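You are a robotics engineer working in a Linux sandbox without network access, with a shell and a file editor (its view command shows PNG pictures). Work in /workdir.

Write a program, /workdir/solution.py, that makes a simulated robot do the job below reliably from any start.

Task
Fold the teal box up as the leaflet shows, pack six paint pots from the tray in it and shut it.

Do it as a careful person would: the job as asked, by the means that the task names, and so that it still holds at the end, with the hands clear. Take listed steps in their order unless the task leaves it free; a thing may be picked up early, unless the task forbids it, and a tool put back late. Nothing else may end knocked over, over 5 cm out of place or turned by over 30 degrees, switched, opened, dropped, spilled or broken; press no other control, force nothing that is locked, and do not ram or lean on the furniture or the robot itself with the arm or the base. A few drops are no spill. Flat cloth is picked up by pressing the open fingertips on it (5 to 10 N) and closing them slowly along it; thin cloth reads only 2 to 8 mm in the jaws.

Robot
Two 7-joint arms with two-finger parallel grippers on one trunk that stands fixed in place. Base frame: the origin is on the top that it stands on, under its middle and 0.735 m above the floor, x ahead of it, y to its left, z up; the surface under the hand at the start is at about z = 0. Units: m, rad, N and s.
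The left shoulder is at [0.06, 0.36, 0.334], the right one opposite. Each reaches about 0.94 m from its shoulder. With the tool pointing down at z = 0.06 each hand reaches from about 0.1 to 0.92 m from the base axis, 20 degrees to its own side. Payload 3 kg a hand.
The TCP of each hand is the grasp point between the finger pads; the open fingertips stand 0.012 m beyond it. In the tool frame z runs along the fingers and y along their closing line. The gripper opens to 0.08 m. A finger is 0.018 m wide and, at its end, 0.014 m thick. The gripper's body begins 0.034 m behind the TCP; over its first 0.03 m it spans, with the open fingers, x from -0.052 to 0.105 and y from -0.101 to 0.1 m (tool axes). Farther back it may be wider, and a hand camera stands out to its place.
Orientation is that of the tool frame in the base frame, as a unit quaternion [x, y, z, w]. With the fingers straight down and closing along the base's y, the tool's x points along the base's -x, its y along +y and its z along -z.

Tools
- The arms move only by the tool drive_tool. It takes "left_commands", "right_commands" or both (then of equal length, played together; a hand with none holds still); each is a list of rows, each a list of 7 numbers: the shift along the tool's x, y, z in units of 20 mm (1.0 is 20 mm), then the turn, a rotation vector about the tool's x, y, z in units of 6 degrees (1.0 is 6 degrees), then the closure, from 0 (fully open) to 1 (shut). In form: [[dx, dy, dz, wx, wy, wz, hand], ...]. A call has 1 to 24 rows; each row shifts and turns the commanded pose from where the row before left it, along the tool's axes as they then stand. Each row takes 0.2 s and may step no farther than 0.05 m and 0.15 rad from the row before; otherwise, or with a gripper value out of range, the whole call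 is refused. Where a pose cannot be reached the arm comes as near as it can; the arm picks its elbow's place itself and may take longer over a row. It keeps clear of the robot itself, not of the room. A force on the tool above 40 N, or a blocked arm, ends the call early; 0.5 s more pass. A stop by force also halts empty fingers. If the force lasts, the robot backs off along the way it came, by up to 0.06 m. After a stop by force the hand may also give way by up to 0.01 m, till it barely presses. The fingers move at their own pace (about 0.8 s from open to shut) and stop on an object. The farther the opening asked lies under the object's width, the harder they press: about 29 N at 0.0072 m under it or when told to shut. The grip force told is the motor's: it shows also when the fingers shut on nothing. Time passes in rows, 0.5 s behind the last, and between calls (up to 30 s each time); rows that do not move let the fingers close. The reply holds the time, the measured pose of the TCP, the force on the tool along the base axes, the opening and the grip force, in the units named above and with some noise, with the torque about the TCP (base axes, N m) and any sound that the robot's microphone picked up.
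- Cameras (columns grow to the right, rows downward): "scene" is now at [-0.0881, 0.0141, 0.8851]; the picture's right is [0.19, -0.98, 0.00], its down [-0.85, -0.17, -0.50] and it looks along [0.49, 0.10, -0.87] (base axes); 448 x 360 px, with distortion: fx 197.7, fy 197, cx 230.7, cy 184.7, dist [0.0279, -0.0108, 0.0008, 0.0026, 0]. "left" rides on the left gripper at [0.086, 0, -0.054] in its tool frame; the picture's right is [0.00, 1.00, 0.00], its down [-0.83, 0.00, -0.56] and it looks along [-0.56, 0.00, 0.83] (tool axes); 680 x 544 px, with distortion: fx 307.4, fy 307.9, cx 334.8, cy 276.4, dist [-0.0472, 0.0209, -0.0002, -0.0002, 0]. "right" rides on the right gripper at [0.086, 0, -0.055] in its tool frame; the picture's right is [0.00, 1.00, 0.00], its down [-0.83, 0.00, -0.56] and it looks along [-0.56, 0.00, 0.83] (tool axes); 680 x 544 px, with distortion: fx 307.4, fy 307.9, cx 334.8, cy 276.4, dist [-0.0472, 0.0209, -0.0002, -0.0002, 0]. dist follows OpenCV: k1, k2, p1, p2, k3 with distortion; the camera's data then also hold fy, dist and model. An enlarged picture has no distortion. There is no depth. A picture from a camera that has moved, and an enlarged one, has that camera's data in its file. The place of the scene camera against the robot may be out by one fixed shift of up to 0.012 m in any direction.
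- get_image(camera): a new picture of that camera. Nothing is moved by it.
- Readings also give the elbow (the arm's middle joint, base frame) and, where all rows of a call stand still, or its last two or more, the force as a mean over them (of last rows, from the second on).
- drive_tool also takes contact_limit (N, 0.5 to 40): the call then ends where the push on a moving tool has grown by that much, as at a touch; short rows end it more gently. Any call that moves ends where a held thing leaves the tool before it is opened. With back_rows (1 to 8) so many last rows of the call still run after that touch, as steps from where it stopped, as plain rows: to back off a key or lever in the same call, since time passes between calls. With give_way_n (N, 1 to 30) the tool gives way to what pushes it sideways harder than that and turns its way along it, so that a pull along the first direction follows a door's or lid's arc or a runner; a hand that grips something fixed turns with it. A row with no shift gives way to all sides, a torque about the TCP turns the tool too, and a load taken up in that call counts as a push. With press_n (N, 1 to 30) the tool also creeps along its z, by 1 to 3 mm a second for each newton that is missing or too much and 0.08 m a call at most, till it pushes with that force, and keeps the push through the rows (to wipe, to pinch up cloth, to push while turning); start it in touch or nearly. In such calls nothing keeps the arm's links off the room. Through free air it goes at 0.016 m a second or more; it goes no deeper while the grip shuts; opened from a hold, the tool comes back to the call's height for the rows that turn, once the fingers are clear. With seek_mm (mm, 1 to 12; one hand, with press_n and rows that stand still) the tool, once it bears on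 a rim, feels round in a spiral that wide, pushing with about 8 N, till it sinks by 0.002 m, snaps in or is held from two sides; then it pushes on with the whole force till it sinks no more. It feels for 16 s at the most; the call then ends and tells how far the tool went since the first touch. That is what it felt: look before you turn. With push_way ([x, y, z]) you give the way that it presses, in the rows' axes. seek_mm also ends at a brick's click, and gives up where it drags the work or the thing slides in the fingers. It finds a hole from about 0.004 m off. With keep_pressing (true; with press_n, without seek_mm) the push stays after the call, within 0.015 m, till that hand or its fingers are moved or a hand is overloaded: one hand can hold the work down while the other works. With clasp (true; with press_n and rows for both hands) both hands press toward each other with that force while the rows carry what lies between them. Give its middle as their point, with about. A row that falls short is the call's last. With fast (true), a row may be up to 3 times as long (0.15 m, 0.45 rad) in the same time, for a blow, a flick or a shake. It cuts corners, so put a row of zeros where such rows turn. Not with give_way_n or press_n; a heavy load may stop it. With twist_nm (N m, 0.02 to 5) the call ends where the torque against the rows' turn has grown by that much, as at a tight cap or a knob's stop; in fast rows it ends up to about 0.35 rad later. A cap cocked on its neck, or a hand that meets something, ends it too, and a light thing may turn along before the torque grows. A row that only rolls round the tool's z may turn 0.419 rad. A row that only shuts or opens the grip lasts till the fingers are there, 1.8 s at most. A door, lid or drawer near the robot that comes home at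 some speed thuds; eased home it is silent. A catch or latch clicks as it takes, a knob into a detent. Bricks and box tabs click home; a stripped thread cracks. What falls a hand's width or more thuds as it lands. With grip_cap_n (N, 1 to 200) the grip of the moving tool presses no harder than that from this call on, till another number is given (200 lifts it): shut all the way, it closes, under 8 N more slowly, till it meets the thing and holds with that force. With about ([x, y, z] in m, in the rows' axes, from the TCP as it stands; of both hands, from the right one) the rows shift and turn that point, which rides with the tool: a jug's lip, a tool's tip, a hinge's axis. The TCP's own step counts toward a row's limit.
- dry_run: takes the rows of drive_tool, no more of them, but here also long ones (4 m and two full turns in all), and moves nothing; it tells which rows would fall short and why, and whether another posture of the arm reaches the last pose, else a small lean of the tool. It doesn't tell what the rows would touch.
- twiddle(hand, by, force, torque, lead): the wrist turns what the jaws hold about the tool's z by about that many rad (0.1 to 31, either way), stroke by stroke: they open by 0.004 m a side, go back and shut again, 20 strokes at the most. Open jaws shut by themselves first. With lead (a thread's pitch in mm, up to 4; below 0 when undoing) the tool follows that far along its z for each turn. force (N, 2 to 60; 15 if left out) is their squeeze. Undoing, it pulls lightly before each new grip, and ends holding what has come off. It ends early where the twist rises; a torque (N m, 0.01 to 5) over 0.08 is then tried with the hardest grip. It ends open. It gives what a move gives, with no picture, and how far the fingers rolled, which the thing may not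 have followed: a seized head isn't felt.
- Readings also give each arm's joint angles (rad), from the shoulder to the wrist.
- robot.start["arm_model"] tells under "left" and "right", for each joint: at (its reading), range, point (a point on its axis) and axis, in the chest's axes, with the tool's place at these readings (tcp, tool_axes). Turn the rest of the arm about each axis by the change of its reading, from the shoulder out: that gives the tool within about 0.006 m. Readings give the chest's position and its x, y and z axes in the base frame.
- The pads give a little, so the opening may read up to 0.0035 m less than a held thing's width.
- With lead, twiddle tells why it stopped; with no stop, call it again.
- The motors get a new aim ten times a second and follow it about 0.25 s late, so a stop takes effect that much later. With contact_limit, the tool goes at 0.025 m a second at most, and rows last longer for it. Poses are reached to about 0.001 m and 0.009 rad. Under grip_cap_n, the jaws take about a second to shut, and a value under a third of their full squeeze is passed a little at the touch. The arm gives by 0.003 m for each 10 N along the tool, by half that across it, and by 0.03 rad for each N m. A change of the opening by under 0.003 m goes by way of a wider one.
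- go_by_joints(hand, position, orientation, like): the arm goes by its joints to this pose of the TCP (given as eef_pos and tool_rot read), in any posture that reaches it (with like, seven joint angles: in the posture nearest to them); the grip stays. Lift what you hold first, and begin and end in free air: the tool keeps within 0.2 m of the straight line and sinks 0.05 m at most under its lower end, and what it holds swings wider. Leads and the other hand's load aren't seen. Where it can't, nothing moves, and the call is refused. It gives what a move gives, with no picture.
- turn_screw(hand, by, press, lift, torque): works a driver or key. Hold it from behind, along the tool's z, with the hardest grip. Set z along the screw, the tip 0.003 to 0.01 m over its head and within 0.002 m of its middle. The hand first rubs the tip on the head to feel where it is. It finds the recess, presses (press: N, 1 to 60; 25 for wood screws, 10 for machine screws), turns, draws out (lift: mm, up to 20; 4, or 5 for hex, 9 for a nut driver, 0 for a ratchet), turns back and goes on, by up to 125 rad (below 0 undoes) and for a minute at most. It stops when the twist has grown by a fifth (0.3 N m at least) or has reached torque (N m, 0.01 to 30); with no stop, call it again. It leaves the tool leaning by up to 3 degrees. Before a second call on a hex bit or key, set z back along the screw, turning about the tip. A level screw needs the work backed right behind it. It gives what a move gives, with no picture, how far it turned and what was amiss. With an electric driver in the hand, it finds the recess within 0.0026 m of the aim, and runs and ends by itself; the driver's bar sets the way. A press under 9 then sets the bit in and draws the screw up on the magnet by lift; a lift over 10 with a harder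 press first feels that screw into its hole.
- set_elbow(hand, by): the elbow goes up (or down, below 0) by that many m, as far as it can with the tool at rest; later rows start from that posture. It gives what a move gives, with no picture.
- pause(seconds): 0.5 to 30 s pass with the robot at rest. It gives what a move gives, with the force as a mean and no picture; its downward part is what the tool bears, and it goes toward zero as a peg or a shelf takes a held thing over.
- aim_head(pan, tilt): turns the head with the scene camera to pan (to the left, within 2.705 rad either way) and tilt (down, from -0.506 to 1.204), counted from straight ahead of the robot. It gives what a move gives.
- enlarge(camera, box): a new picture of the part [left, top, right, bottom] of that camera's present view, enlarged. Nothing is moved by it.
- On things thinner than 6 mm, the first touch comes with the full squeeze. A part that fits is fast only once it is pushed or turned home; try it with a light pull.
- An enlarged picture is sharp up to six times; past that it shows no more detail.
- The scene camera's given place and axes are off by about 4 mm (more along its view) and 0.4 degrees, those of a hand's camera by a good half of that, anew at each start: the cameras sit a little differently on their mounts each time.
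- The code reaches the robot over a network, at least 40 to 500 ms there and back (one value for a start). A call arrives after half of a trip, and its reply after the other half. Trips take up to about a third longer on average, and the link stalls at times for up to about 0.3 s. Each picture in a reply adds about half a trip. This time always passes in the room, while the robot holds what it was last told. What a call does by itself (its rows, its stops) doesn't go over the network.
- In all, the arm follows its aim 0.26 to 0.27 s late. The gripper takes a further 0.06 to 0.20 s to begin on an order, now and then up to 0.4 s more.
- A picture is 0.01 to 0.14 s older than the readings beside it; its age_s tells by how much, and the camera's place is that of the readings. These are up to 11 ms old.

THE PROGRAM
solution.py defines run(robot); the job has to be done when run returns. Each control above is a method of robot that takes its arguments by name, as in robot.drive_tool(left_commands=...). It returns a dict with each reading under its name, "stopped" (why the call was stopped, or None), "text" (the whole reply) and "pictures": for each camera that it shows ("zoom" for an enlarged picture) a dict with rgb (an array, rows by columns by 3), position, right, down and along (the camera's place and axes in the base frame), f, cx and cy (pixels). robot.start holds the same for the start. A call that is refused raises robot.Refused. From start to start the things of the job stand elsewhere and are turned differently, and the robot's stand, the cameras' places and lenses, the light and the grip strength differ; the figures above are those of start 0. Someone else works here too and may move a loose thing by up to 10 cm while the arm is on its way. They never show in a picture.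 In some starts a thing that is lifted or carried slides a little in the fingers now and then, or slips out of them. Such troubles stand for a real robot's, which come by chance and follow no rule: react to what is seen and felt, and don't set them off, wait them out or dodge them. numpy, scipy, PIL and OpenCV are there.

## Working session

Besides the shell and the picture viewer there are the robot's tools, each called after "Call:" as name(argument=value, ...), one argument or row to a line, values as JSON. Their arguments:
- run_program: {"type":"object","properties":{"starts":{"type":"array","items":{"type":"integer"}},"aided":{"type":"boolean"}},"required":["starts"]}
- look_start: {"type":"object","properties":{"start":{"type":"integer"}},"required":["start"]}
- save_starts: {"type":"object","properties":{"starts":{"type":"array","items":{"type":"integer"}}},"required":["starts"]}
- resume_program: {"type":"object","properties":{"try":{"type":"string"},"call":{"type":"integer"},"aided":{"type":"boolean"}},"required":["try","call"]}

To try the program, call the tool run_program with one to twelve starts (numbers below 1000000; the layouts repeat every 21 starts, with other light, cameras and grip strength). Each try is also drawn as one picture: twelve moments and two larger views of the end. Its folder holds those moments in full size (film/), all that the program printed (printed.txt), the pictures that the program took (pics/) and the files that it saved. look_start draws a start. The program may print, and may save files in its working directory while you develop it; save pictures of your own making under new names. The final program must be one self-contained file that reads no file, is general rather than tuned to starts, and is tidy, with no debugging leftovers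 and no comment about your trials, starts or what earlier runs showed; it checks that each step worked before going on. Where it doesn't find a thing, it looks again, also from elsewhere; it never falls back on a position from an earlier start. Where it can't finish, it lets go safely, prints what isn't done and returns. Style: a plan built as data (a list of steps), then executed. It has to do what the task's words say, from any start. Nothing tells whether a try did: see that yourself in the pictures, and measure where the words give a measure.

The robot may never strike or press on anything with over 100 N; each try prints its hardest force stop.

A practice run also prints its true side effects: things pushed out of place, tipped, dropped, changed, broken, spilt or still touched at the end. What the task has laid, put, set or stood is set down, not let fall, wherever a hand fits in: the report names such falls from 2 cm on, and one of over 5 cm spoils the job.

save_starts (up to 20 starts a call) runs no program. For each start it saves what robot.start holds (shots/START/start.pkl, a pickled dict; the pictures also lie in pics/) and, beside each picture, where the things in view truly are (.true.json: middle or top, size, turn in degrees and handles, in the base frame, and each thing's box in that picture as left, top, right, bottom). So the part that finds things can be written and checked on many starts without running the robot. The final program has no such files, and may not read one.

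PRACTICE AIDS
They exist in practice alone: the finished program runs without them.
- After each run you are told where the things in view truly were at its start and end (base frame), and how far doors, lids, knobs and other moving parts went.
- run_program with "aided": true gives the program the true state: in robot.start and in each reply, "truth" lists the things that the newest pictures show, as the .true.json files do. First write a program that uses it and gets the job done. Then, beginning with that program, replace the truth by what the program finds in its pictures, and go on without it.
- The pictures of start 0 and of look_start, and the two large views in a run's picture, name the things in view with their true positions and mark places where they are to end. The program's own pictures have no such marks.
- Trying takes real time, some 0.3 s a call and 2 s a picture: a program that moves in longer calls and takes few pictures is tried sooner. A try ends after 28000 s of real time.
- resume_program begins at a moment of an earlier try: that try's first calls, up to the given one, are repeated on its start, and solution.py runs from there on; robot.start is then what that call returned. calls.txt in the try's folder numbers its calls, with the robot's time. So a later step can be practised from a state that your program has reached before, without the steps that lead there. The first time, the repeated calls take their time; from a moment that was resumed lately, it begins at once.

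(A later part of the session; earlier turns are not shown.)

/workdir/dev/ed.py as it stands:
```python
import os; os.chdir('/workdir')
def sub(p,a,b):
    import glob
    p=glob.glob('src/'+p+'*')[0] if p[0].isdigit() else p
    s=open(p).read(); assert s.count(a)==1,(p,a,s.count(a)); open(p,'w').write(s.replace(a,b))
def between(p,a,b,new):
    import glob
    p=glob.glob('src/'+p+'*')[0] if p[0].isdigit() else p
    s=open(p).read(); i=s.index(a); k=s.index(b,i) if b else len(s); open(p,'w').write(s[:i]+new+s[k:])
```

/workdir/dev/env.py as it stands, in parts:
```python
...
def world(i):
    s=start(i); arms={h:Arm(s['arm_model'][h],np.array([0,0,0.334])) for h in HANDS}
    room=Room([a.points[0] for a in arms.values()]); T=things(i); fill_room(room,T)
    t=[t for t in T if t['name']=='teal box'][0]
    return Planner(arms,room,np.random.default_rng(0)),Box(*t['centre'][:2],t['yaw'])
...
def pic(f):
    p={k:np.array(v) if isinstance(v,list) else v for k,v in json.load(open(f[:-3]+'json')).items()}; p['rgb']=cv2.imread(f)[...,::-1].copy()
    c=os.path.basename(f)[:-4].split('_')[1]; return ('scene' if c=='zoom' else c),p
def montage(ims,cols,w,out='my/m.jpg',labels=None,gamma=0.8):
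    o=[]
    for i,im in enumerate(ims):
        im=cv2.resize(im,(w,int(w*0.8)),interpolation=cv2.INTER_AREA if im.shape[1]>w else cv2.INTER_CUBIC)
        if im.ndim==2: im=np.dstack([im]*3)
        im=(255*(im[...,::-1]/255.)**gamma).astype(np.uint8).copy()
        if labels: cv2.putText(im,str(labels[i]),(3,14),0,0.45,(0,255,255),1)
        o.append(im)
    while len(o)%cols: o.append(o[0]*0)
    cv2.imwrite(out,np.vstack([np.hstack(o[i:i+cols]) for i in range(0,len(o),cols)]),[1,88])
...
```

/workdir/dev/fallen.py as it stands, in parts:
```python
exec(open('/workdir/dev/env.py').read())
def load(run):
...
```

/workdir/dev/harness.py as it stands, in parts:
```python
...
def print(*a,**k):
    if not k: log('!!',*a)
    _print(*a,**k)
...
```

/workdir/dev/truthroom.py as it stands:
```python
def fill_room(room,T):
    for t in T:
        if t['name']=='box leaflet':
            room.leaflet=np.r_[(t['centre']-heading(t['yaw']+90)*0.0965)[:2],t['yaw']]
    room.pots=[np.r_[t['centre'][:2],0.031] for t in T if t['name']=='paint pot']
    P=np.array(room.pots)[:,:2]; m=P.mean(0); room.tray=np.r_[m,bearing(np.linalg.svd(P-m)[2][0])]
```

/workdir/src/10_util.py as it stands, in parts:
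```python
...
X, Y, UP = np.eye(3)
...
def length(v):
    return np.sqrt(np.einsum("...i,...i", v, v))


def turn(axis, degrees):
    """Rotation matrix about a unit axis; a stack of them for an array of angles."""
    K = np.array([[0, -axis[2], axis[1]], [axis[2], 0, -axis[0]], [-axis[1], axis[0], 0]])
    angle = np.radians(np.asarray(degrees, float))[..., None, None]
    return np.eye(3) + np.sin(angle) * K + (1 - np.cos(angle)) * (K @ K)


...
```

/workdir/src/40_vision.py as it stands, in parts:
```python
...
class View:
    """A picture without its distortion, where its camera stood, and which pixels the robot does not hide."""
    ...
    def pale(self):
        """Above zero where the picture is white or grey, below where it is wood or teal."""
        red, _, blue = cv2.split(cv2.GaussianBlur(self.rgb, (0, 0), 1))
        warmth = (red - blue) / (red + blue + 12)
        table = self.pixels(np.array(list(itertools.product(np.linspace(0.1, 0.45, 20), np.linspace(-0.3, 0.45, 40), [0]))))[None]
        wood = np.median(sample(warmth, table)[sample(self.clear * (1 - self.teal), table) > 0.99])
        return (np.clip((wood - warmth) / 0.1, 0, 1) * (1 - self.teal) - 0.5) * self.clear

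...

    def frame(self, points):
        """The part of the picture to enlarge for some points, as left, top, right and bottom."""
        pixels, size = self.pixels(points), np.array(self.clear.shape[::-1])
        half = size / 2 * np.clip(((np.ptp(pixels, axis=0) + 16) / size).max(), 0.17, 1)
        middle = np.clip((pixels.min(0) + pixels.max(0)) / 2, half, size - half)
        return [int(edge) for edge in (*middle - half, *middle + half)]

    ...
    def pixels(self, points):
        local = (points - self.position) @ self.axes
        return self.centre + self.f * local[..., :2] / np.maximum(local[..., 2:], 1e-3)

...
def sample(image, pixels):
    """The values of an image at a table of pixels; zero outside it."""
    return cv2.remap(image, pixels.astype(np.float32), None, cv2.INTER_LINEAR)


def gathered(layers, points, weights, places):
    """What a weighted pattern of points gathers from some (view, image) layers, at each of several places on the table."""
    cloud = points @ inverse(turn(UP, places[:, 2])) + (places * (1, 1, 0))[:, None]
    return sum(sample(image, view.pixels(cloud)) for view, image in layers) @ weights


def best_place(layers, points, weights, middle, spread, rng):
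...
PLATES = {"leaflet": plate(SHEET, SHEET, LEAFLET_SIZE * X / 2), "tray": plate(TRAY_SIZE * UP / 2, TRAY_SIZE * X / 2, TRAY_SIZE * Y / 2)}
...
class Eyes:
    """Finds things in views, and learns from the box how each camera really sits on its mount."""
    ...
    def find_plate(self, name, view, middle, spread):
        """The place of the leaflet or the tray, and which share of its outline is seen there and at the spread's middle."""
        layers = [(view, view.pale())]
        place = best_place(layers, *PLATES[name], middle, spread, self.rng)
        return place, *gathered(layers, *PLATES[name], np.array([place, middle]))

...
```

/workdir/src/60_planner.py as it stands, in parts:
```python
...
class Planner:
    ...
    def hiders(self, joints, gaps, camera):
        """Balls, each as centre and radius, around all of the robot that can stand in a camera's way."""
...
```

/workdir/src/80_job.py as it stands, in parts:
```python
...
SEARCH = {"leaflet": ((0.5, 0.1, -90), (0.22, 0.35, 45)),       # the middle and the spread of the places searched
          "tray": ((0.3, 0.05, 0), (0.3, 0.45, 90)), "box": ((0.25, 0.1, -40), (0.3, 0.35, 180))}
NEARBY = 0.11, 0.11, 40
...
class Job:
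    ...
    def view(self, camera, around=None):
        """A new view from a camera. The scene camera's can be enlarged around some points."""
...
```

View /workdir/runs/100_start121/film.png

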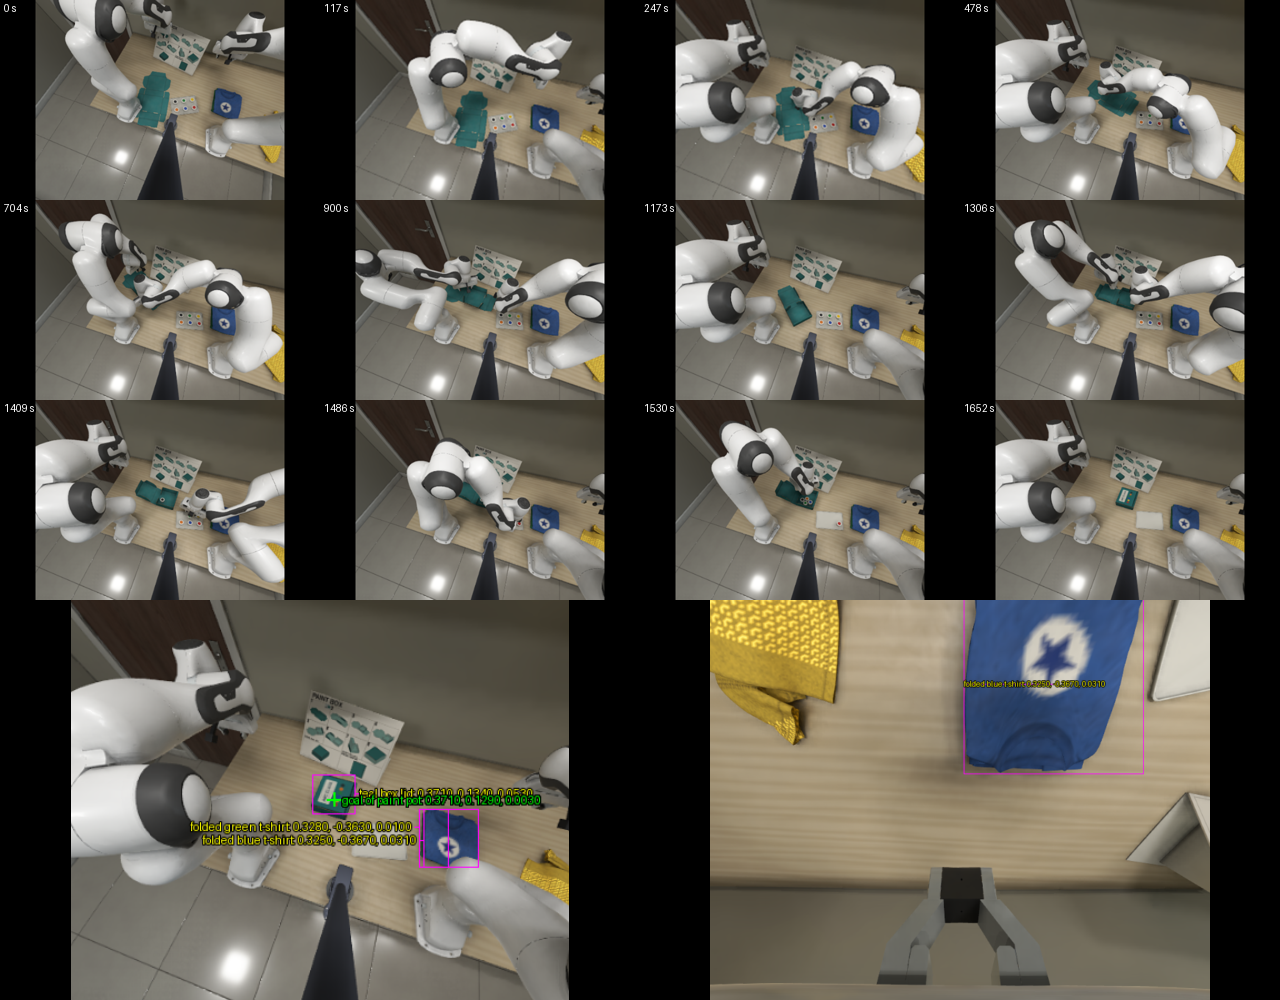

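View /workdir/my/ends.jpg

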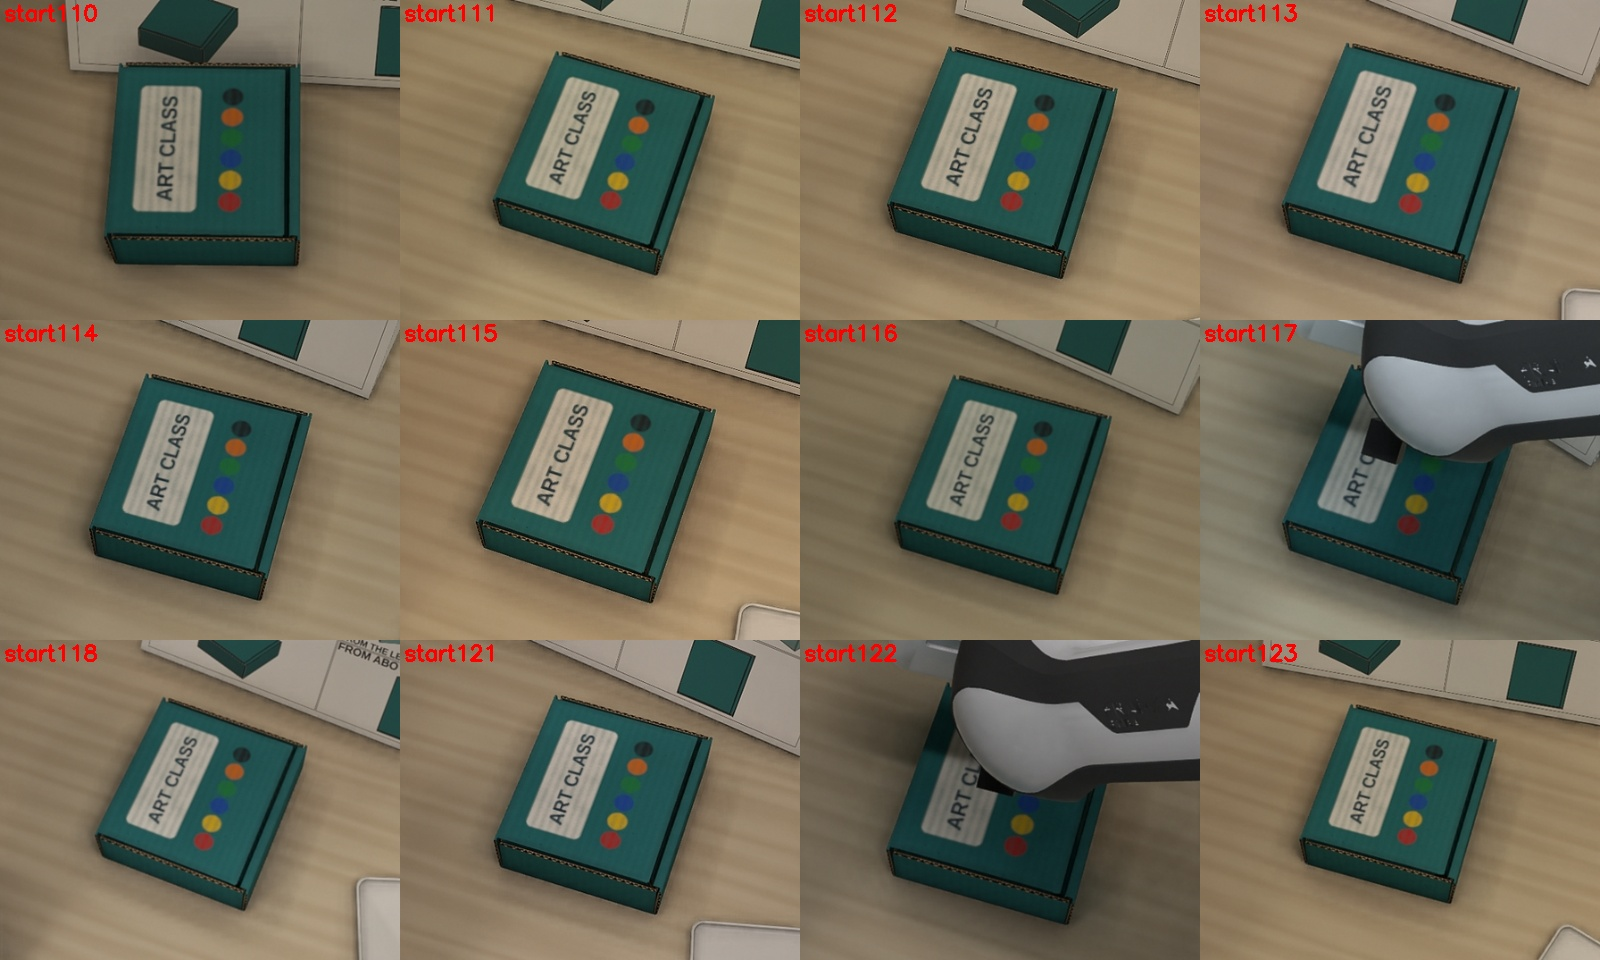

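```bash
cd /workdir; ls runs/100_start121/pics | grep png | awk -F_ '$1<200' | tr '\n' ' '; cat dev/env.py; python3 - <<'E'
exec(open('/workdir/dev/env.py').read())
import glob
fs=[f for f in sorted(glob.glob('runs/100_start121/pics/*_scene.png')) if int(os.path.basename(f).split('_')[0])<110]
T=[]
for f in fs[:12]:
    im=cv2.imread(f)[100:290,130:370]; im=cv2.resize(im,(400,317),interpolation=cv2.INTER_CUBIC); cv2.putText(im,os.path.basename(f),(4,20),0,0.6,(0,0,255),2); T.append(im)
while len(T)%4: T.append(T[0]*0)
cv2.imwrite('my/m.jpg',np.vstack([np.hstack(T[i:i+4]) for i in range(0,len(T),4)]))
E
```

```text
000_left.png 000_right.png 000_scene.png 007_scene.png 008_zoom.png 009_zoom.png 010_zoom.png 011_zoom.png 012_zoom.png 013_zoom.png 020_zoom.png 021_zoom.png 029_zoom.png 030_zoom.png 035_zoom.png 036_zoom.png 037_left.png 041_zoom.png 042_left.png 046_zoom.png 047_left.png 054_zoom.png 055_right.png 060_zoom.png 061_right.png 066_scene.png 067_zoom.png 068_zoom.png 069_zoom.png 070_zoom.png 071_zoom.png 072_zoom.png 077_zoom.png 078_zoom.png 085_zoom.png 086_zoom.png 091_zoom.png 092_zoom.png 093_left.png 101_scene.png 102_zoom.png 103_right.png 108_scene.png 109_zoom.png 110_zoom.png 111_zoom.png 112_zoom.png 113_zoom.png 114_zoom.png 119_zoom.png 120_zoom.png 127_zoom.png 128_zoom.png 133_zoom.png 134_zoom.png 135_left.png 142_scene.png 143_zoom.png 144_right.png 152_zoom.png 153_right.png 157_scene.png 158_zoom.png 159_right.png 167_zoom.png 168_right.png 172_scene.png 173_zoom.png 174_right.png 180_zoom.png 181_right.png 185_scene.png 186_zoom.png 187_right.png 191_scene.png 192_zoom.png 193_zoom.png 194_zoom.png 195_zoom.png 198_scene.png 199_zoom.png import sys,glob,pickle,time,json,os
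os.chdir('/workdir')
for f in sorted(glob.glob('/workdir/src/*.py')): exec(compile(open(f).read(),f,'exec'))
np.set_printoptions(suppress=True,precision=3,linewidth=200)
def start(i): return pickle.load(open(f'shots/{i}/start.pkl','rb'))
def things(i):
    T=[]
    for c in ('scene','left','right'):
        for t in json.load(open(f'shots/{i}/pics/000_{c}.true.json'))['things']:
            if 'centre' in t and not any(u['name']==t['name'] and u['centre']==t['centre'] for u in T): T.append(t)
    return T
exec(open('dev/truthroom.py').read())
def world(i):
    s=start(i); arms={h:Arm(s['arm_model'][h],np.array([0,0,0.334])) for h in HANDS}
    room=Room([a.points[0] for a in arms.values()]); T=things(i); fill_room(room,T)
    t=[t for t in T if t['name']=='teal box'][0]
    return Planner(arms,room,np.random.default_rng(0)),Box(*t['centre'][:2],t['yaw'])
def recs(run):
    fh=open(glob.glob('runs/'+run+'*')[0]+'/rec.pkl','rb'); R={}
    while 1:
        try: n,name,kw,r=pickle.load(fh); R[n]=(name,kw,r)
        except EOFError: return R
def looks(run):
    fh=open(glob.glob('runs/'+run)[0]+'/looks.pkl','rb'); L=[]
    while 1:
        try: L.append(pickle.load(fh))
        except EOFError: return L
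def picfiles(run): return sorted(glob.glob('runs/'+run+'/pics/*.png'),key=lambda f:int(os.path.basename(f).split('_')[0]))[3:]
def pic(f):
    p={k:np.array(v) if isinstance(v,list) else v for k,v in json.load(open(f[:-3]+'json')).items()}; p['rgb']=cv2.imread(f)[...,::-1].copy()
    c=os.path.basename(f)[:-4].split('_')[1]; return ('scene' if c=='zoom' else c),p
def montage(ims,cols,w,out='my/m.jpg',labels=None,gamma=0.8):
    o=[]
    for i,im in enumerate(ims):
        im=cv2.resize(im,(w,int(w*0.8)),interpolation=cv2.INTER_AREA if im.shape[1]>w else cv2.INTER_CUBIC)
        if im.ndim==2: im=np.dstack([im]*3)
        im=(255*(im[...,::-1]/255.)**gamma).astype(np.uint8).copy()
        if labels: cv2.putText(im,str(labels[i]),(3,14),0,0.45,(0,255,255),1)
        o.append(im)
    while len(o)%cols: o.append(o[0]*0)
    cv2.imwrite(out,np.vstack([np.hstack(o[i:i+cols]) for i in range(0,len(o),cols)]),[1,88])
def state(run,step):
    S=[eval(l) for l in open(glob.glob('runs/'+run)[0]+'/states.txt')]; st=S[step][1]
    P,_=world(0); P.room.leaflet=np.array(st['leaflet']); P.room.tray=np.array(st['tray']); P.room.pots=[np.array(p) for p in st['pots']]
    return P,Box(*st['place'],st['folds'])
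```

View /workdir/my/m.jpg

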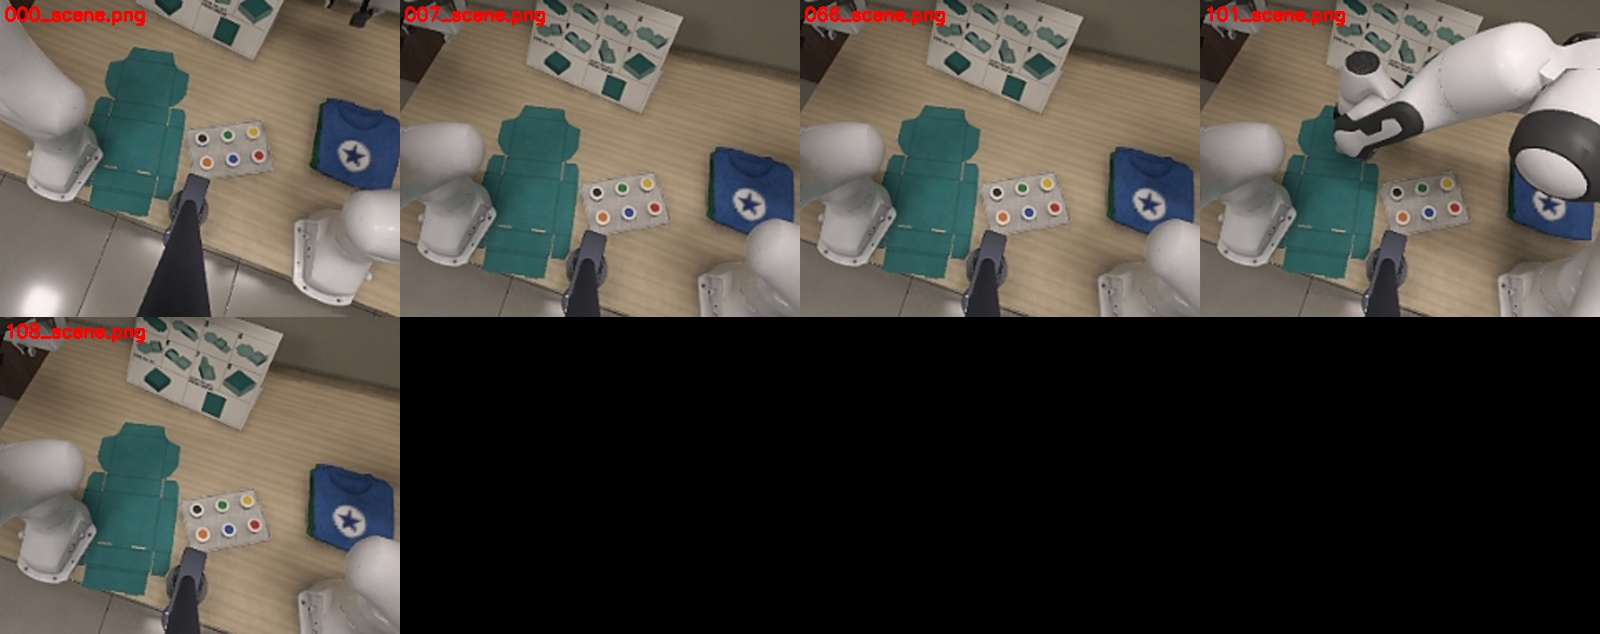

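```bash
cd /workdir; sed -n 94,104p src/40_vision.py; sed -n 316,325p src/40_vision.py; python3 - <<'E'
exec(open('/workdir/dev/env.py').read())
d='runs/100_start121/pics/'
T=[]
for n in ['142_scene','157_scene','172_scene','185_scene','191_scene','198_scene']+[os.path.basename(f)[:-4] for f in sorted(glob.glob(d+'2[0-9][0-9]_scene.png'))[:2]]:
    f=d+n+'.png'; im=cv2.imread(f)[100:290,130:370]; im=cv2.resize(im,(400,317),interpolation=cv2.INTER_CUBIC); cv2.putText(im,n,(4,20),0,0.6,(0,0,255),2); T.append(im)
for n in ['144_right','153_right','168_right','181_right']:
    im=cv2.resize(cv2.imread(d+n+'.png'),(400,317)); cv2.putText(im,n,(4,20),0,0.6,(0,0,255),2); T.append(im)
cv2.imwrite('my/m.jpg',np.vstack([np.hstack(T[i:i+4]) for i in range(0,len(T),4)]))
P,_=world(0)
for n in ['007','066','101','108','142','157','172','185','191']:
    c,p=pic(d+n+'_scene.png'); out=[]
    for seed in range(3):
        E=Eyes(np.random.default_rng(seed))
        v=View(c,p,E.mounts,P.hiders(P.parked,dict(left=0,right=0),c))
        pl,seen,_=E.find_plate('tray',v,*SEARCH['tray']); out.append((pl.round(3).tolist(),round(float(seen),2)))
    print(n,out,'truth score',round(float(E.find_plate('tray',v,np.array([0.195,-0.054,117]),NEARBY)[2]),2))
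E
```

```text
def plate(middle, *halves):
    """The pattern of a pale rectangle: points just inside its outline, which count for it, and just outside."""
    margins, ring = np.array([-25, -10, -3, 3, 10, 25]), along_outline(SQUARE[:, :2], 0.2)
    points = [middle + ring @ (halves + margin * MM * unit(halves)) for margin in margins]
    return np.concatenate(points), np.repeat(-np.sign(margins), len(ring)) * 2 / len(margins) / len(ring)


SHEET = np.array([0, LEAFLET_SLANT, LEAFLET_SIZE[2]]) / 2
PLATES = {"leaflet": plate(SHEET, SHEET, LEAFLET_SIZE * X / 2), "tray": plate(TRAY_SIZE * UP / 2, TRAY_SIZE * X / 2, TRAY_SIZE * Y / 2)}


        return fit

    def find_plate(self, name, view, middle, spread):
        """The place of the leaflet or the tray, and which share of its outline is seen there and at the spread's middle."""
        layers = [(view, view.pale())]
        place = best_place(layers, *PLATES[name], middle, spread, self.rng)
        return place, *gathered(layers, *PLATES[name], np.array([place, middle]))

    def learn(self, fit):
        self.mounts, self.knowledge = fit.mounts, fit.knowledge
007 [([0.383, -0.382, -87.134], 0.55), ([0.382, -0.382, -86.937], 0.55), ([0.383, -0.382, -87.464], 0.55)] truth score 0.45
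066 [([0.382, -0.382, 92.728], 0.55), ([0.382, -0.382, -87.172], 0.55), ([0.382, -0.382, -86.939], 0.55)] truth score 0.45
101 [([0.199, -0.046, -62.559], 0.53), ([0.199, -0.046, -62.707], 0.53), ([0.199, -0.046, -62.855], 0.53)] truth score 0.44
108 [([0.383, -0.381, -88.268], 0.56), ([0.384, -0.381, 91.466], 0.56), ([0.383, -0.381, 92.28], 0.56)] truth score 0.45
142 [([0.376, -0.372, -91.442], 0.55), ([0.377, -0.373, 88.29], 0.55), ([0.376, -0.372, -91.498], 0.55)] truth score -0.04
157 [([0.374, -0.369, -90.194], 0.58), ([0.375, -0.369, 89.773], 0.58), ([0.374, -0.369, -90.311], 0.58)] truth score -0.07
172 [([0.337, -0.352, 5.81], 0.33), ([0.337, -0.351, 5.931], 0.33), ([0.336, -0.351, 5.522], 0.33)] truth score 0.03
185 [([0.338, -0.351, 6.48], 0.54), ([0.337, -0.352, 6.493], 0.54), ([0.338, -0.352, 6.614], 0.54)] truth score -0.04
191 [([0.239, -0.096, -76.418], 0.58), ([0.24, -0.096, -76.267], 0.58), ([0.239, -0.095, -76.408], 0.58)] truth score 0.15
```

View /workdir/my/m.jpg

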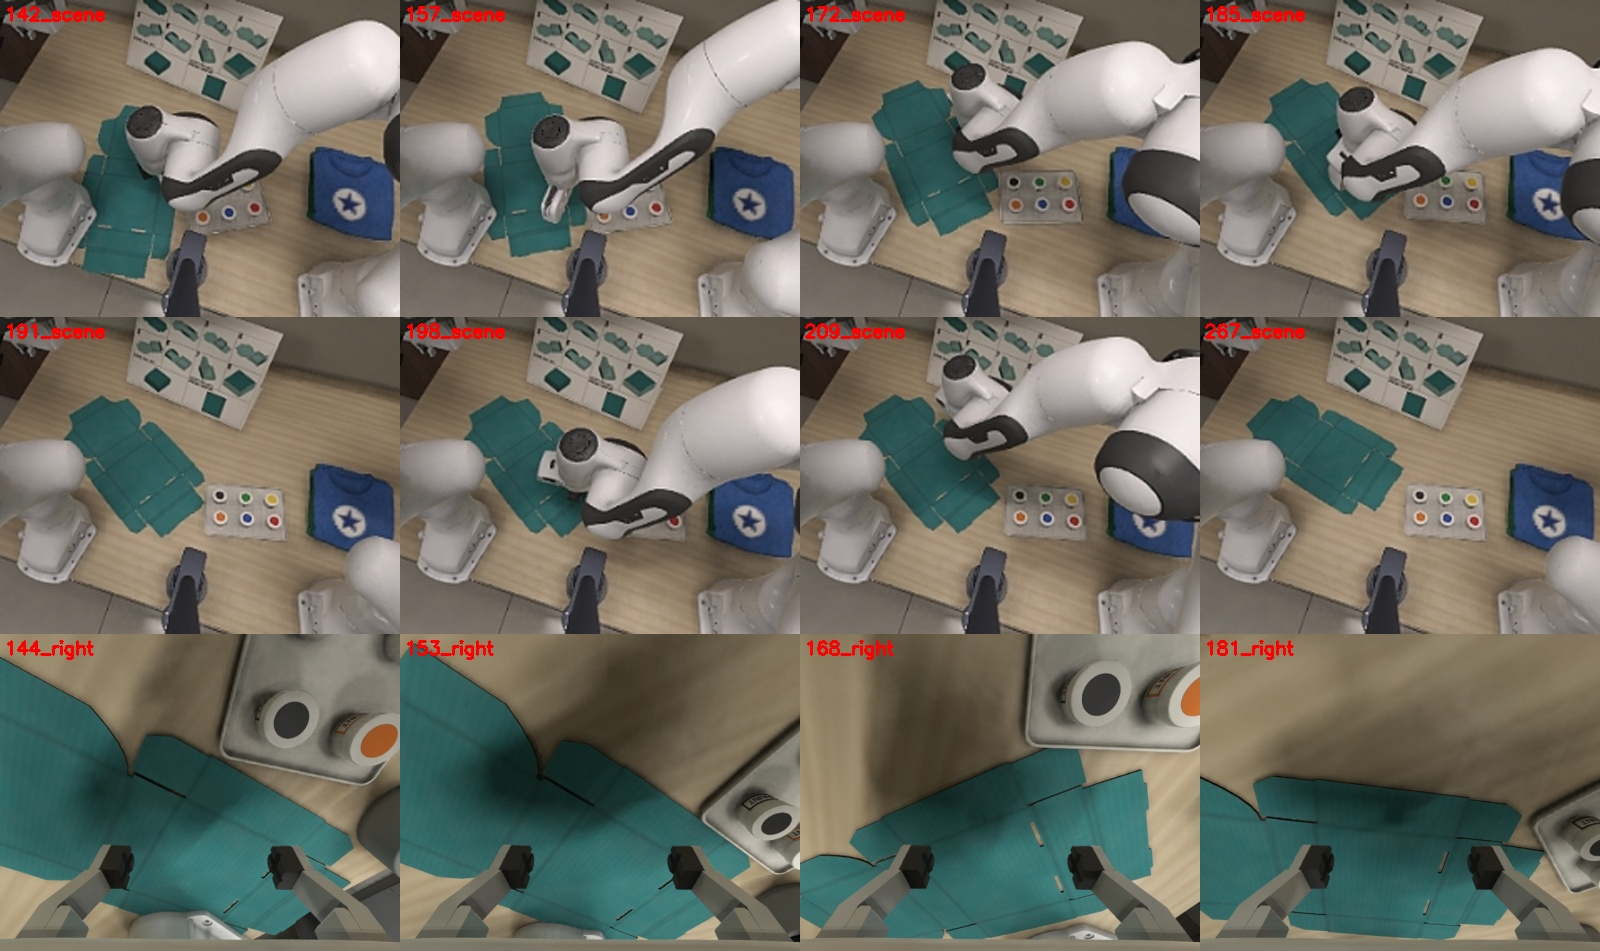

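```bash
cd /workdir; cat > dev/traytest.py <<'E'
exec(open('/workdir/dev/env.py').read())
P,_=world(0)
have={int(os.path.basename(s))%21:int(os.path.basename(s)) for s in glob.glob('shots/*')}
def parts(self):
    red, _, blue = cv2.split(cv2.GaussianBlur(self.rgb, (0, 0), 1))
    warmth = (red - blue) / (red + blue + 12)
    table = self.pixels(np.array(list(itertools.product(np.linspace(0.1, 0.45, 20), np.linspace(-0.3, 0.45, 40), [0]))))[None]
    wood = np.median(sample(warmth, table)[sample(self.clear * (1 - self.teal), table) > 0.99])
    return wood-warmth
for d in sorted(glob.glob('runs/09[34]_*')+glob.glob('runs/100_*')):
    f=sorted(glob.glob(d+'/pics/0[0-9][0-9]_scene.png'))[1]; c,p=pic(f); E=Eyes(np.random.default_rng(0))
    v=View(c,p,E.mounts,P.hiders(P.parked,dict(left=0,right=0),c))
    pl,seen,_=E.find_plate('tray',v,*SEARCH['tray']); lf,ls,_=E.find_plate('leaflet',v,*SEARCH['leaflet'])
    w=parts(v); L=[(v,v.pale())]
    pts=lambda name,pl:(PLATES[name][0][PLATES[name][1]>0][:40]@turn(UP,pl[2]).T+pl*(1,1,0))
    tv,lv=[np.percentile(sample(w,v.pixels(pts(n,q))[None]),(50,90)).round(2) for n,q in (('tray',pl),('leaflet',lf))]
    g=np.array(list(itertools.product(np.linspace(.2,.45,20),np.linspace(-.55,-.3,20),[.03]))); sh=np.percentile(sample(w,v.pixels(g)[None]),90)
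    R=np.array(SEARCH['tray'][0])+SEARCH['tray'][1]*E.rng.uniform(-1,1,(20000,3))
    for k in range(4):
        R=R[length((R-pl)[:,:2])>0.13]; s=gathered(L,*PLATES['tray'],R); R=R[np.argsort(-s)[:100]]; alt=R[0]; R=np.vstack([R,np.tile(R,(8,1))+E.rng.normal(0,np.array([.01,.01,4])*.6**k,(800,3))])
    print(d[-8:],'tray',pl.round(2),f'{seen:.2f} alt {s.max():.2f}',alt[:2].round(2),f'leaf {ls:.2f}',tv,lv,f'shirt {sh:.2f}')
E
python3 dev/traytest.py
```

```text
_start20 tray [ 0.16 -0.15  0.85] 0.63 alt 0.43 [0.51 0.02] leaf 0.53 [0.11 0.12] [0.11 0.21] shirt 0.53
_start89 tray [  0.18  -0.11 -11.56] 0.60 alt 0.36 [ 0.02 -0.34] leaf 0.48 [0.1  0.11] [0.1  0.19] shirt 0.53
_start90 tray [ 0.13 -0.16 18.78] 0.61 alt 0.40 [ 0.58 -0.  ] leaf 0.52 [0.1  0.12] [0.11 0.19] shirt 0.54
_start91 tray [ 0.18 -0.15 30.95] 0.68 alt 0.39 [ 0.54 -0.08] leaf 0.57 [0.11 0.11] [0.11 0.22] shirt 0.54
_start92 tray [ 0.2  -0.12 12.3 ] 0.63 alt 0.41 [0.58 0.09] leaf 0.49 [0.1  0.12] [0.1 0.2] shirt 0.54
_start93 tray [ 0.21 -0.14 -5.18] 0.62 alt 0.40 [0.62 0.11] leaf 0.46 [0.1  0.11] [0.1  0.19] shirt 0.54
_start94 tray [  0.17  -0.13 -84.25] 0.59 alt 0.40 [ 0.52 -0.  ] leaf 0.55 [0.1  0.12] [0.11 0.2 ] shirt 0.54
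_start95 tray [ 0.19 -0.14 24.96] 0.64 alt 0.40 [0.6  0.08] leaf 0.47 [0.1  0.11] [0.1  0.19] shirt 0.53
_start96 tray [ 0.15 -0.13 83.67] 0.62 alt 0.42 [0.53 0.05] leaf 0.52 [0.1  0.11] [0.1  0.21] shirt 0.54
_start97 tray [ 0.19 -0.12 16.68] 0.62 alt 0.41 [ 0.5  -0.05] leaf 0.56 [0.1  0.11] [0.11 0.21] shirt 0.53
_start98 tray [  0.13  -0.18 -85.94] 0.56 alt 0.38 [ 0.58 -0.09] leaf 0.54 [0.1  0.11] [0.1  0.19] shirt 0.53
_start99 tray [ 0.14 -0.16 -4.35] 0.60 alt 0.35 [ 0.62 -0.03] leaf 0.50 [0.11 0.12] [0.11 0.19] shirt 0.53
start100 tray [  0.19  -0.06 -61.26] 0.54 alt 0.52 [ 0.37 -0.39] leaf 0.52 [0.11 0.12] [0.1 0.2] shirt 0.54
start101 tray [  0.18  -0.15 -51.61] 0.70 alt 0.39 [0.6  0.07] leaf 0.54 [0.11 0.12] [0.11 0.22] shirt 0.55
start102 tray [ 0.19 -0.16 72.27] 0.65 alt 0.37 [ 0.61 -0.  ] leaf 0.52 [0.1  0.12] [0.11 0.22] shirt 0.54
start103 tray [  0.22  -0.13 -48.14] 0.63 alt 0.39 [0.63 0.02] leaf 0.48 [0.1  0.12] [0.1  0.21] shirt 0.55
start104 tray [ 0.15 -0.15  1.19] 0.59 alt 0.41 [0.5  0.01] leaf 0.52 [0.11 0.12] [0.11 0.19] shirt 0.53
start105 tray [  0.2   -0.15 -54.25] 0.64 alt 0.40 [0.56 0.11] leaf 0.50 [0.11 0.11] [0.11 0.22] shirt 0.54
start106 tray [  0.18  -0.11 -86.2 ] 0.62 alt 0.41 [ 0.49 -0.04] leaf 0.57 [0.1  0.11] [0.1  0.22] shirt 0.53
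start107 tray [ 0.21 -0.15 -9.28] 0.62 alt 0.38 [ 0.5  -0.04] leaf 0.56 [0.1 0.1] [0.09 0.2 ] shirt 0.53
start108 tray [  0.18  -0.15 -60.23] 0.63 alt 0.38 [ 0.55 -0.02] leaf 0.55 [0.11 0.12] [0.1  0.21] shirt 0.54
start109 tray [  0.18  -0.13 -11.47] 0.63 alt 0.42 [0.58 0.02] leaf 0.55 [0.1  0.12] [0.11 0.2 ] shirt 0.54
start119 tray [  0.14  -0.17 -84.53] 0.60 alt 0.39 [ 0.59 -0.08] leaf 0.53 [0.11 0.11] [0.1  0.21] shirt 0.54
start120 tray [ 0.13 -0.16 -5.04] 0.63 alt 0.36 [ 0.61 -0.02] leaf 0.50 [0.11 0.11] [0.11 0.21] shirt 0.54
start110 tray [  0.18  -0.11 -10.45] 0.64 alt 0.36 [0.56 0.08] leaf 0.49 [0.1  0.12] [0.11 0.21] shirt 0.54
start111 tray [ 0.13 -0.17 17.51] 0.61 alt 0.39 [ 0.59 -0.01] leaf 0.53 [0.1  0.11] [0.1  0.22] shirt 0.53
start112 tray [ 0.2  -0.15 30.48] 0.65 alt 0.39 [ 0.57 -0.08] leaf 0.60 [0.1  0.11] [0.11 0.24] shirt 0.54
start113 tray [ 0.21 -0.13 12.67] 0.67 alt 0.44 [0.59 0.09] leaf 0.51 [0.1  0.12] [0.1 0.2] shirt 0.54
start114 tray [ 0.2  -0.16 -4.27] 0.63 alt 0.42 [0.6  0.09] leaf 0.50 [0.1  0.11] [0.1  0.22] shirt 0.54
start115 tray [  0.18  -0.13 -85.01] 0.65 alt 0.42 [ 0.53 -0.01] leaf 0.57 [0.1  0.12] [0.11 0.22] shirt 0.53
start116 tray [ 0.17 -0.15 25.32] 0.66 alt 0.42 [0.58 0.07] leaf 0.47 [0.1  0.12] [0.11 0.18] shirt 0.55
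start117 tray [ 0.14 -0.12 83.71] 0.61 alt 0.40 [0.52 0.05] leaf 0.50 [0.1  0.11] [0.1 0.2] shirt 0.52
start118 tray [ 0.18 -0.12 15.42] 0.60 alt 0.40 [ 0.49 -0.05] leaf 0.56 [0.1  0.11] [0.11 0.19] shirt 0.53
start121 tray [  0.38  -0.38 -87.13] 0.55 alt 0.54 [ 0.2  -0.05] leaf 0.51 [0.51 0.54] [0.1  0.22] shirt 0.54
start122 tray [  0.18  -0.16 -51.52] 0.69 alt 0.37 [0.6  0.06] leaf 0.52 [0.11 0.12] [0.1  0.21] shirt 0.54
start123 tray [ 0.2  -0.15 72.33] 0.57 alt 0.37 [0.62 0.02] leaf 0.52 [0.1  0.11] [0.11 0.2 ] shirt 0.53
```

```bash
cd /workdir; python3 - <<'E'
exec(open('/workdir/dev/ed.py').read())
sub('40','"""Above zero where the picture is white or grey, below where it is wood or teal."""','"""Above zero where the picture is white or grey, below where it is wood, teal or blue."""')
sub('40','''        wood = np.median(sample(warmth, table)[sample(self.clear * (1 - self.teal), table) > 0.99])
        return (np.clip((wood - warmth) / 0.1, 0, 1) * (1 - self.teal) - 0.5) * self.clear
''','''        cooler = np.median(sample(warmth, table)[sample(self.clear * (1 - self.teal), table) > 0.99]) - warmth
        return (np.clip(np.minimum(cooler, 0.38 - cooler) / 0.1, 0, 1) * (1 - self.teal) - 0.5) * self.clear
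''')
sub('40','''    def frame(self, points):
''','''    def blank_out(self, points):
        cv2.fillConvexPoly(self.clear, cv2.convexHull(self.pixels(points).astype(np.int32)), 0)

    def frame(self, points):
''')
sub('40','''        place = best_place(layers, *PLATES[name], middle, spread, self.rng)
''','''        place = best_place(layers, *PLATES[name], middle, spread, self.rng)
        view.blank_out(PLATES[name][0] @ turn(UP, place[2]).T + place * (1, 1, 0))      # lest it be taken for the other one
''')
E
cat > dev/traytest2.py <<'E'
exec(open('/workdir/dev/env.py').read())
P,_=world(0)
for d in sorted(sum([glob.glob(f'runs/{r}_*') for r in sys.argv[1:]],[])):
    F=sorted(glob.glob(d+'/pics/*_scene.png'),key=lambda f:int(os.path.basename(f).split('_')[0])); out=[]
    c,p=pic(F[1]); c,p2=pic(F[-1]); last=sorted(glob.glob(d+'/film/*'))
    last=[f for f in last if 'end' not in f]; im=cv2.imread(last[-1])[...,::-1]
    if im.shape!=p2['rgb'].shape: im=cv2.resize(im,p2['rgb'].shape[1::-1])
    p2['rgb']=im.copy()
    for pp in (p,p2):
        E=Eyes(np.random.default_rng(0)); v=View(c,pp,E.mounts,P.hiders(P.parked,dict(left=0,right=0),c))
        lf,ls,_=E.find_plate('leaflet',v,*SEARCH['leaflet']); L=[(v,v.pale())]; pl,seen,_=E.find_plate('tray',v,*SEARCH['tray'])
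        R=np.array(SEARCH['tray'][0])+SEARCH['tray'][1]*E.rng.uniform(-1,1,(10000,3))
        for k in range(4):
            R=R[length((R-pl)[:,:2])>0.13]; s=gathered(L,*PLATES['tray'],R); R=R[np.argsort(-s)[:100]]; alt=R[0]; R=np.vstack([R,np.tile(R,(8,1))+E.rng.normal(0,np.array([.01,.01,4])*.6**k,(800,3))])
        out.append((pl,lf,f'{seen:.2f}/{s.max():.2f}{alt[:2].round(2)} L{ls:.2f}'))
    (a,b,s1),(a2,b2,s2)=out
    print(d[-3:],s1,'|',s2,'tray moved',round(length((a2-a)[:2])*1000),round((a2[2]-a[2]+90)%180-90),'leaflet',round(length((b2-b)[:2])*1000),round(b2[2]-b[2]))
E
ls runs/100_start121/film; python3 dev/traytest2.py 094 100
```

```text
00_0s.png
01_117s.png
02_247s.png
03_478s.png
04_704s.png
05_900s.png
06_1173s.png
07_1306s.png
08_1409s.png
09_1486s.png
10_1530s.png
11_1652s.png
100 0.54/0.25[0.54 0.03] L0.52 | 0.46/0.26[ 0.01 -0.31] L0.32 tray moved 62 -1 leaflet 58 -4
101 0.70/0.27[-0.   -0.33] L0.54 | 0.52/0.27[ 0.17 -0.34] L0.32 tray moved 76 4 leaflet 64 2
102 0.65/0.26[ 0.02 -0.37] L0.52 | 0.55/0.31[-0.02 -0.29] L0.33 tray moved 65 -7 leaflet 13 -1
103 0.63/0.23[ 0.02 -0.34] L0.48 | 0.49/0.27[ 0.03 -0.3 ] L0.30 tray moved 71 6 leaflet 72 -4
104 0.59/0.34[0.01 0.34] L0.52 | 0.50/0.34[-0.01 -0.28] L0.33 tray moved 70 0 leaflet 61 -7
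105 0.64/0.24[ 0.02 -0.37] L0.50 | 0.49/0.25[-0.04 -0.27] L0.30 tray moved 80 4 leaflet 82 -2
106 0.62/0.37[ 0.02 -0.34] L0.57 | 0.47/0.35[-0.01 -0.27] L0.36 tray moved 74 -1 leaflet 70 -2
107 0.62/0.25[ 0.48 -0.05] L0.56 | 0.53/0.27[ 0.17 -0.37] L0.34 tray moved 64 -2 leaflet 67 -6
108 0.63/0.25[ 0.02 -0.37] L0.55 | 0.50/0.29[0.53 0.06] L0.27 tray moved 84 0 leaflet 214 18
109 0.63/0.25[-0.02 -0.34] L0.55 | 0.49/0.26[ 0.02 -0.3 ] L0.31 tray moved 65 4 leaflet 74 -5
119 0.60/0.22[ 0.55 -0.09] L0.53 | 0.43/0.24[ 0.17 -0.37] L0.32 tray moved 83 -1 leaflet 86 -5
120 0.64/0.22[ 0.02 -0.38] L0.50 | 0.49/0.24[ 0.16 -0.37] L0.32 tray moved 70 2 leaflet 11 -2
110 0.64/0.35[ 0.01 -0.35] L0.49 | 0.48/0.34[-0.01 -0.28] L0.29 tray moved 63 3 leaflet 23 -5
111 0.61/0.21[ 0.59 -0.08] L0.53 | 0.46/0.25[ 0.17 -0.36] L0.32 tray moved 50 0 leaflet 13 -3
112 0.65/0.22[ 0.02 -0.35] L0.60 | 0.56/0.26[ 0.02 -0.31] L0.33 tray moved 54 1 leaflet 20 -4
113 0.67/0.25[-0.02 -0.35] L0.51 | 0.53/0.26[ 0.17 -0.35] L0.32 tray moved 68 1 leaflet 53 -6
114 0.63/0.25[0.6  0.03] L0.50 | 0.53/0.26[ 0.02 -0.32] L0.31 tray moved 64 -3 leaflet 56 -6
115 0.65/0.34[ 0.01 -0.34] L0.57 | 0.49/0.32[-0.   -0.27] L0.32 tray moved 78 0 leaflet 12 -4
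116 0.66/0.24[0.55 0.05] L0.47 | 0.53/0.26[ 0.16 -0.36] L0.30 tray moved 48 1 leaflet 55 -7
117 0.61/0.26[-0.   -0.35] L0.50 | 0.44/0.25[-0.  -0.3] L0.31 tray moved 70 0 leaflet 41 -14
118 0.59/0.34[ 0.01 -0.35] L0.56 | 0.50/0.32[-0.01 -0.27] L0.34 tray moved 68 -1 leaflet 84 -6
121 0.54/0.26[ 0.35 -0.41] L0.51 | 0.52/0.26[ 0.03 -0.3 ] L0.30 tray moved 38 -16 leaflet 58 -5
122 0.69/0.26[-0.02 -0.35] L0.52 | 0.52/0.27[0.33 0.12] L0.36 tray moved 79 3 leaflet 63 0
123 0.57/0.24[ 0.02 -0.35] L0.52 | 0.51/0.28[ 0.19 -0.36] L0.31 tray moved 66 -7 leaflet 12 -2
```

```bash
cd /workdir; cat > dev/moved.py <<'E'
exec(open('/workdir/dev/env.py').read())
P,_=world(0); H=P.hiders(P.parked,dict(left=0,right=0),'scene')
for d in sorted(sum([glob.glob(f'runs/{r}_*') for r in sys.argv[1:]],[])):
    F=sorted(glob.glob(d+'/pics/*_scene.png'),key=lambda f:int(os.path.basename(f).split('_')[0])); E=Eyes(np.random.default_rng(0))
    v=View(*pic(F[1]),E.mounts,H); first={n:E.find_plate(n,v,*SEARCH[n])[0] for n in PLATES}; R={n:[] for n in PLATES}
    for f in F[-12:]:
        v=View(*pic(f),E.mounts,H)
        for n in PLATES: R[n].append(E.find_plate(n,v,first[n],np.array([.06,.06,20])))
    s=d[-3:]
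    for n in PLATES:
        pl,sc,_=max(R[n],key=lambda r:r[1]); s+=f' {n} {length((pl-first[n])[:2])*1000:3.0f}mm {pl[2]-first[n][2]:3.0f}deg ({sc:.2f})'
    print(s)
E
python3 dev/moved.py 094 100; grep -v "dry_run\|enlarge\|get_image" runs/100_start110/calls.txt | awk '{if ($2-p>20) print $0, $2-p; p=$2}' | head -40
```

```text
100 leaflet   4mm   0deg (0.36) tray   1mm  -2deg (0.67)
101 leaflet   4mm  -1deg (0.39) tray   0mm   1deg (0.78)
102 leaflet   7mm  -2deg (0.36) tray   3mm   0deg (0.79)
103 leaflet   1mm  -0deg (0.48) tray   0mm  -0deg (0.74)
104 leaflet   3mm   1deg (0.51) tray   0mm  -1deg (0.72)
105 leaflet   9mm  -2deg (0.34) tray   1mm   0deg (0.74)
106 leaflet   3mm  -1deg (0.41) tray   1mm  -1deg (0.72)
107 leaflet   3mm  -1deg (0.41) tray   1mm  -1deg (0.71)
108 leaflet   8mm  -2deg (0.38) tray   1mm  -1deg (0.73)
109 leaflet   7mm  -1deg (0.39) tray   1mm  -1deg (0.73)
119 leaflet   7mm  -2deg (0.41) tray   1mm   1deg (0.68)
120 leaflet   1mm  -1deg (0.49) tray   1mm   0deg (0.74)
110 leaflet   7mm  -2deg (0.44) tray   1mm  -0deg (0.72)
111 leaflet   5mm  -2deg (0.38) tray   1mm   0deg (0.71)
112 leaflet   2mm  -1deg (0.47) tray   1mm  -0deg (0.76)
113 leaflet   4mm   1deg (0.35) tray   0mm   0deg (0.77)
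114 leaflet   7mm  -0deg (0.32) tray   0mm  -1deg (0.74)
115 leaflet   6mm  -1deg (0.40) tray   1mm   1deg (0.76)
116 leaflet   3mm   0deg (0.35) tray   0mm  -0deg (0.75)
117 leaflet   1mm   0deg (0.46) tray   0mm  -0deg (0.68)
118 leaflet   4mm  -1deg (0.41) tray   1mm   0deg (0.68)
121 leaflet   3mm   0deg (0.46) tray  65mm -14deg (0.73)
122 leaflet   0mm  -0deg (0.51) tray   0mm  -0deg (0.78)
123 leaflet   8mm  -3deg (0.33) tray   3mm   1deg (0.72)
194 384.0 s go_by_joints 36.3
247 522.1 s go_by_joints 33.2
545 1113.0 s go_by_joints 34.8
611 1267.0 s go_by_joints 36
793 1618.7 s go_by_joints 26.7
867 1742.5 s go_by_joints 22.5
```

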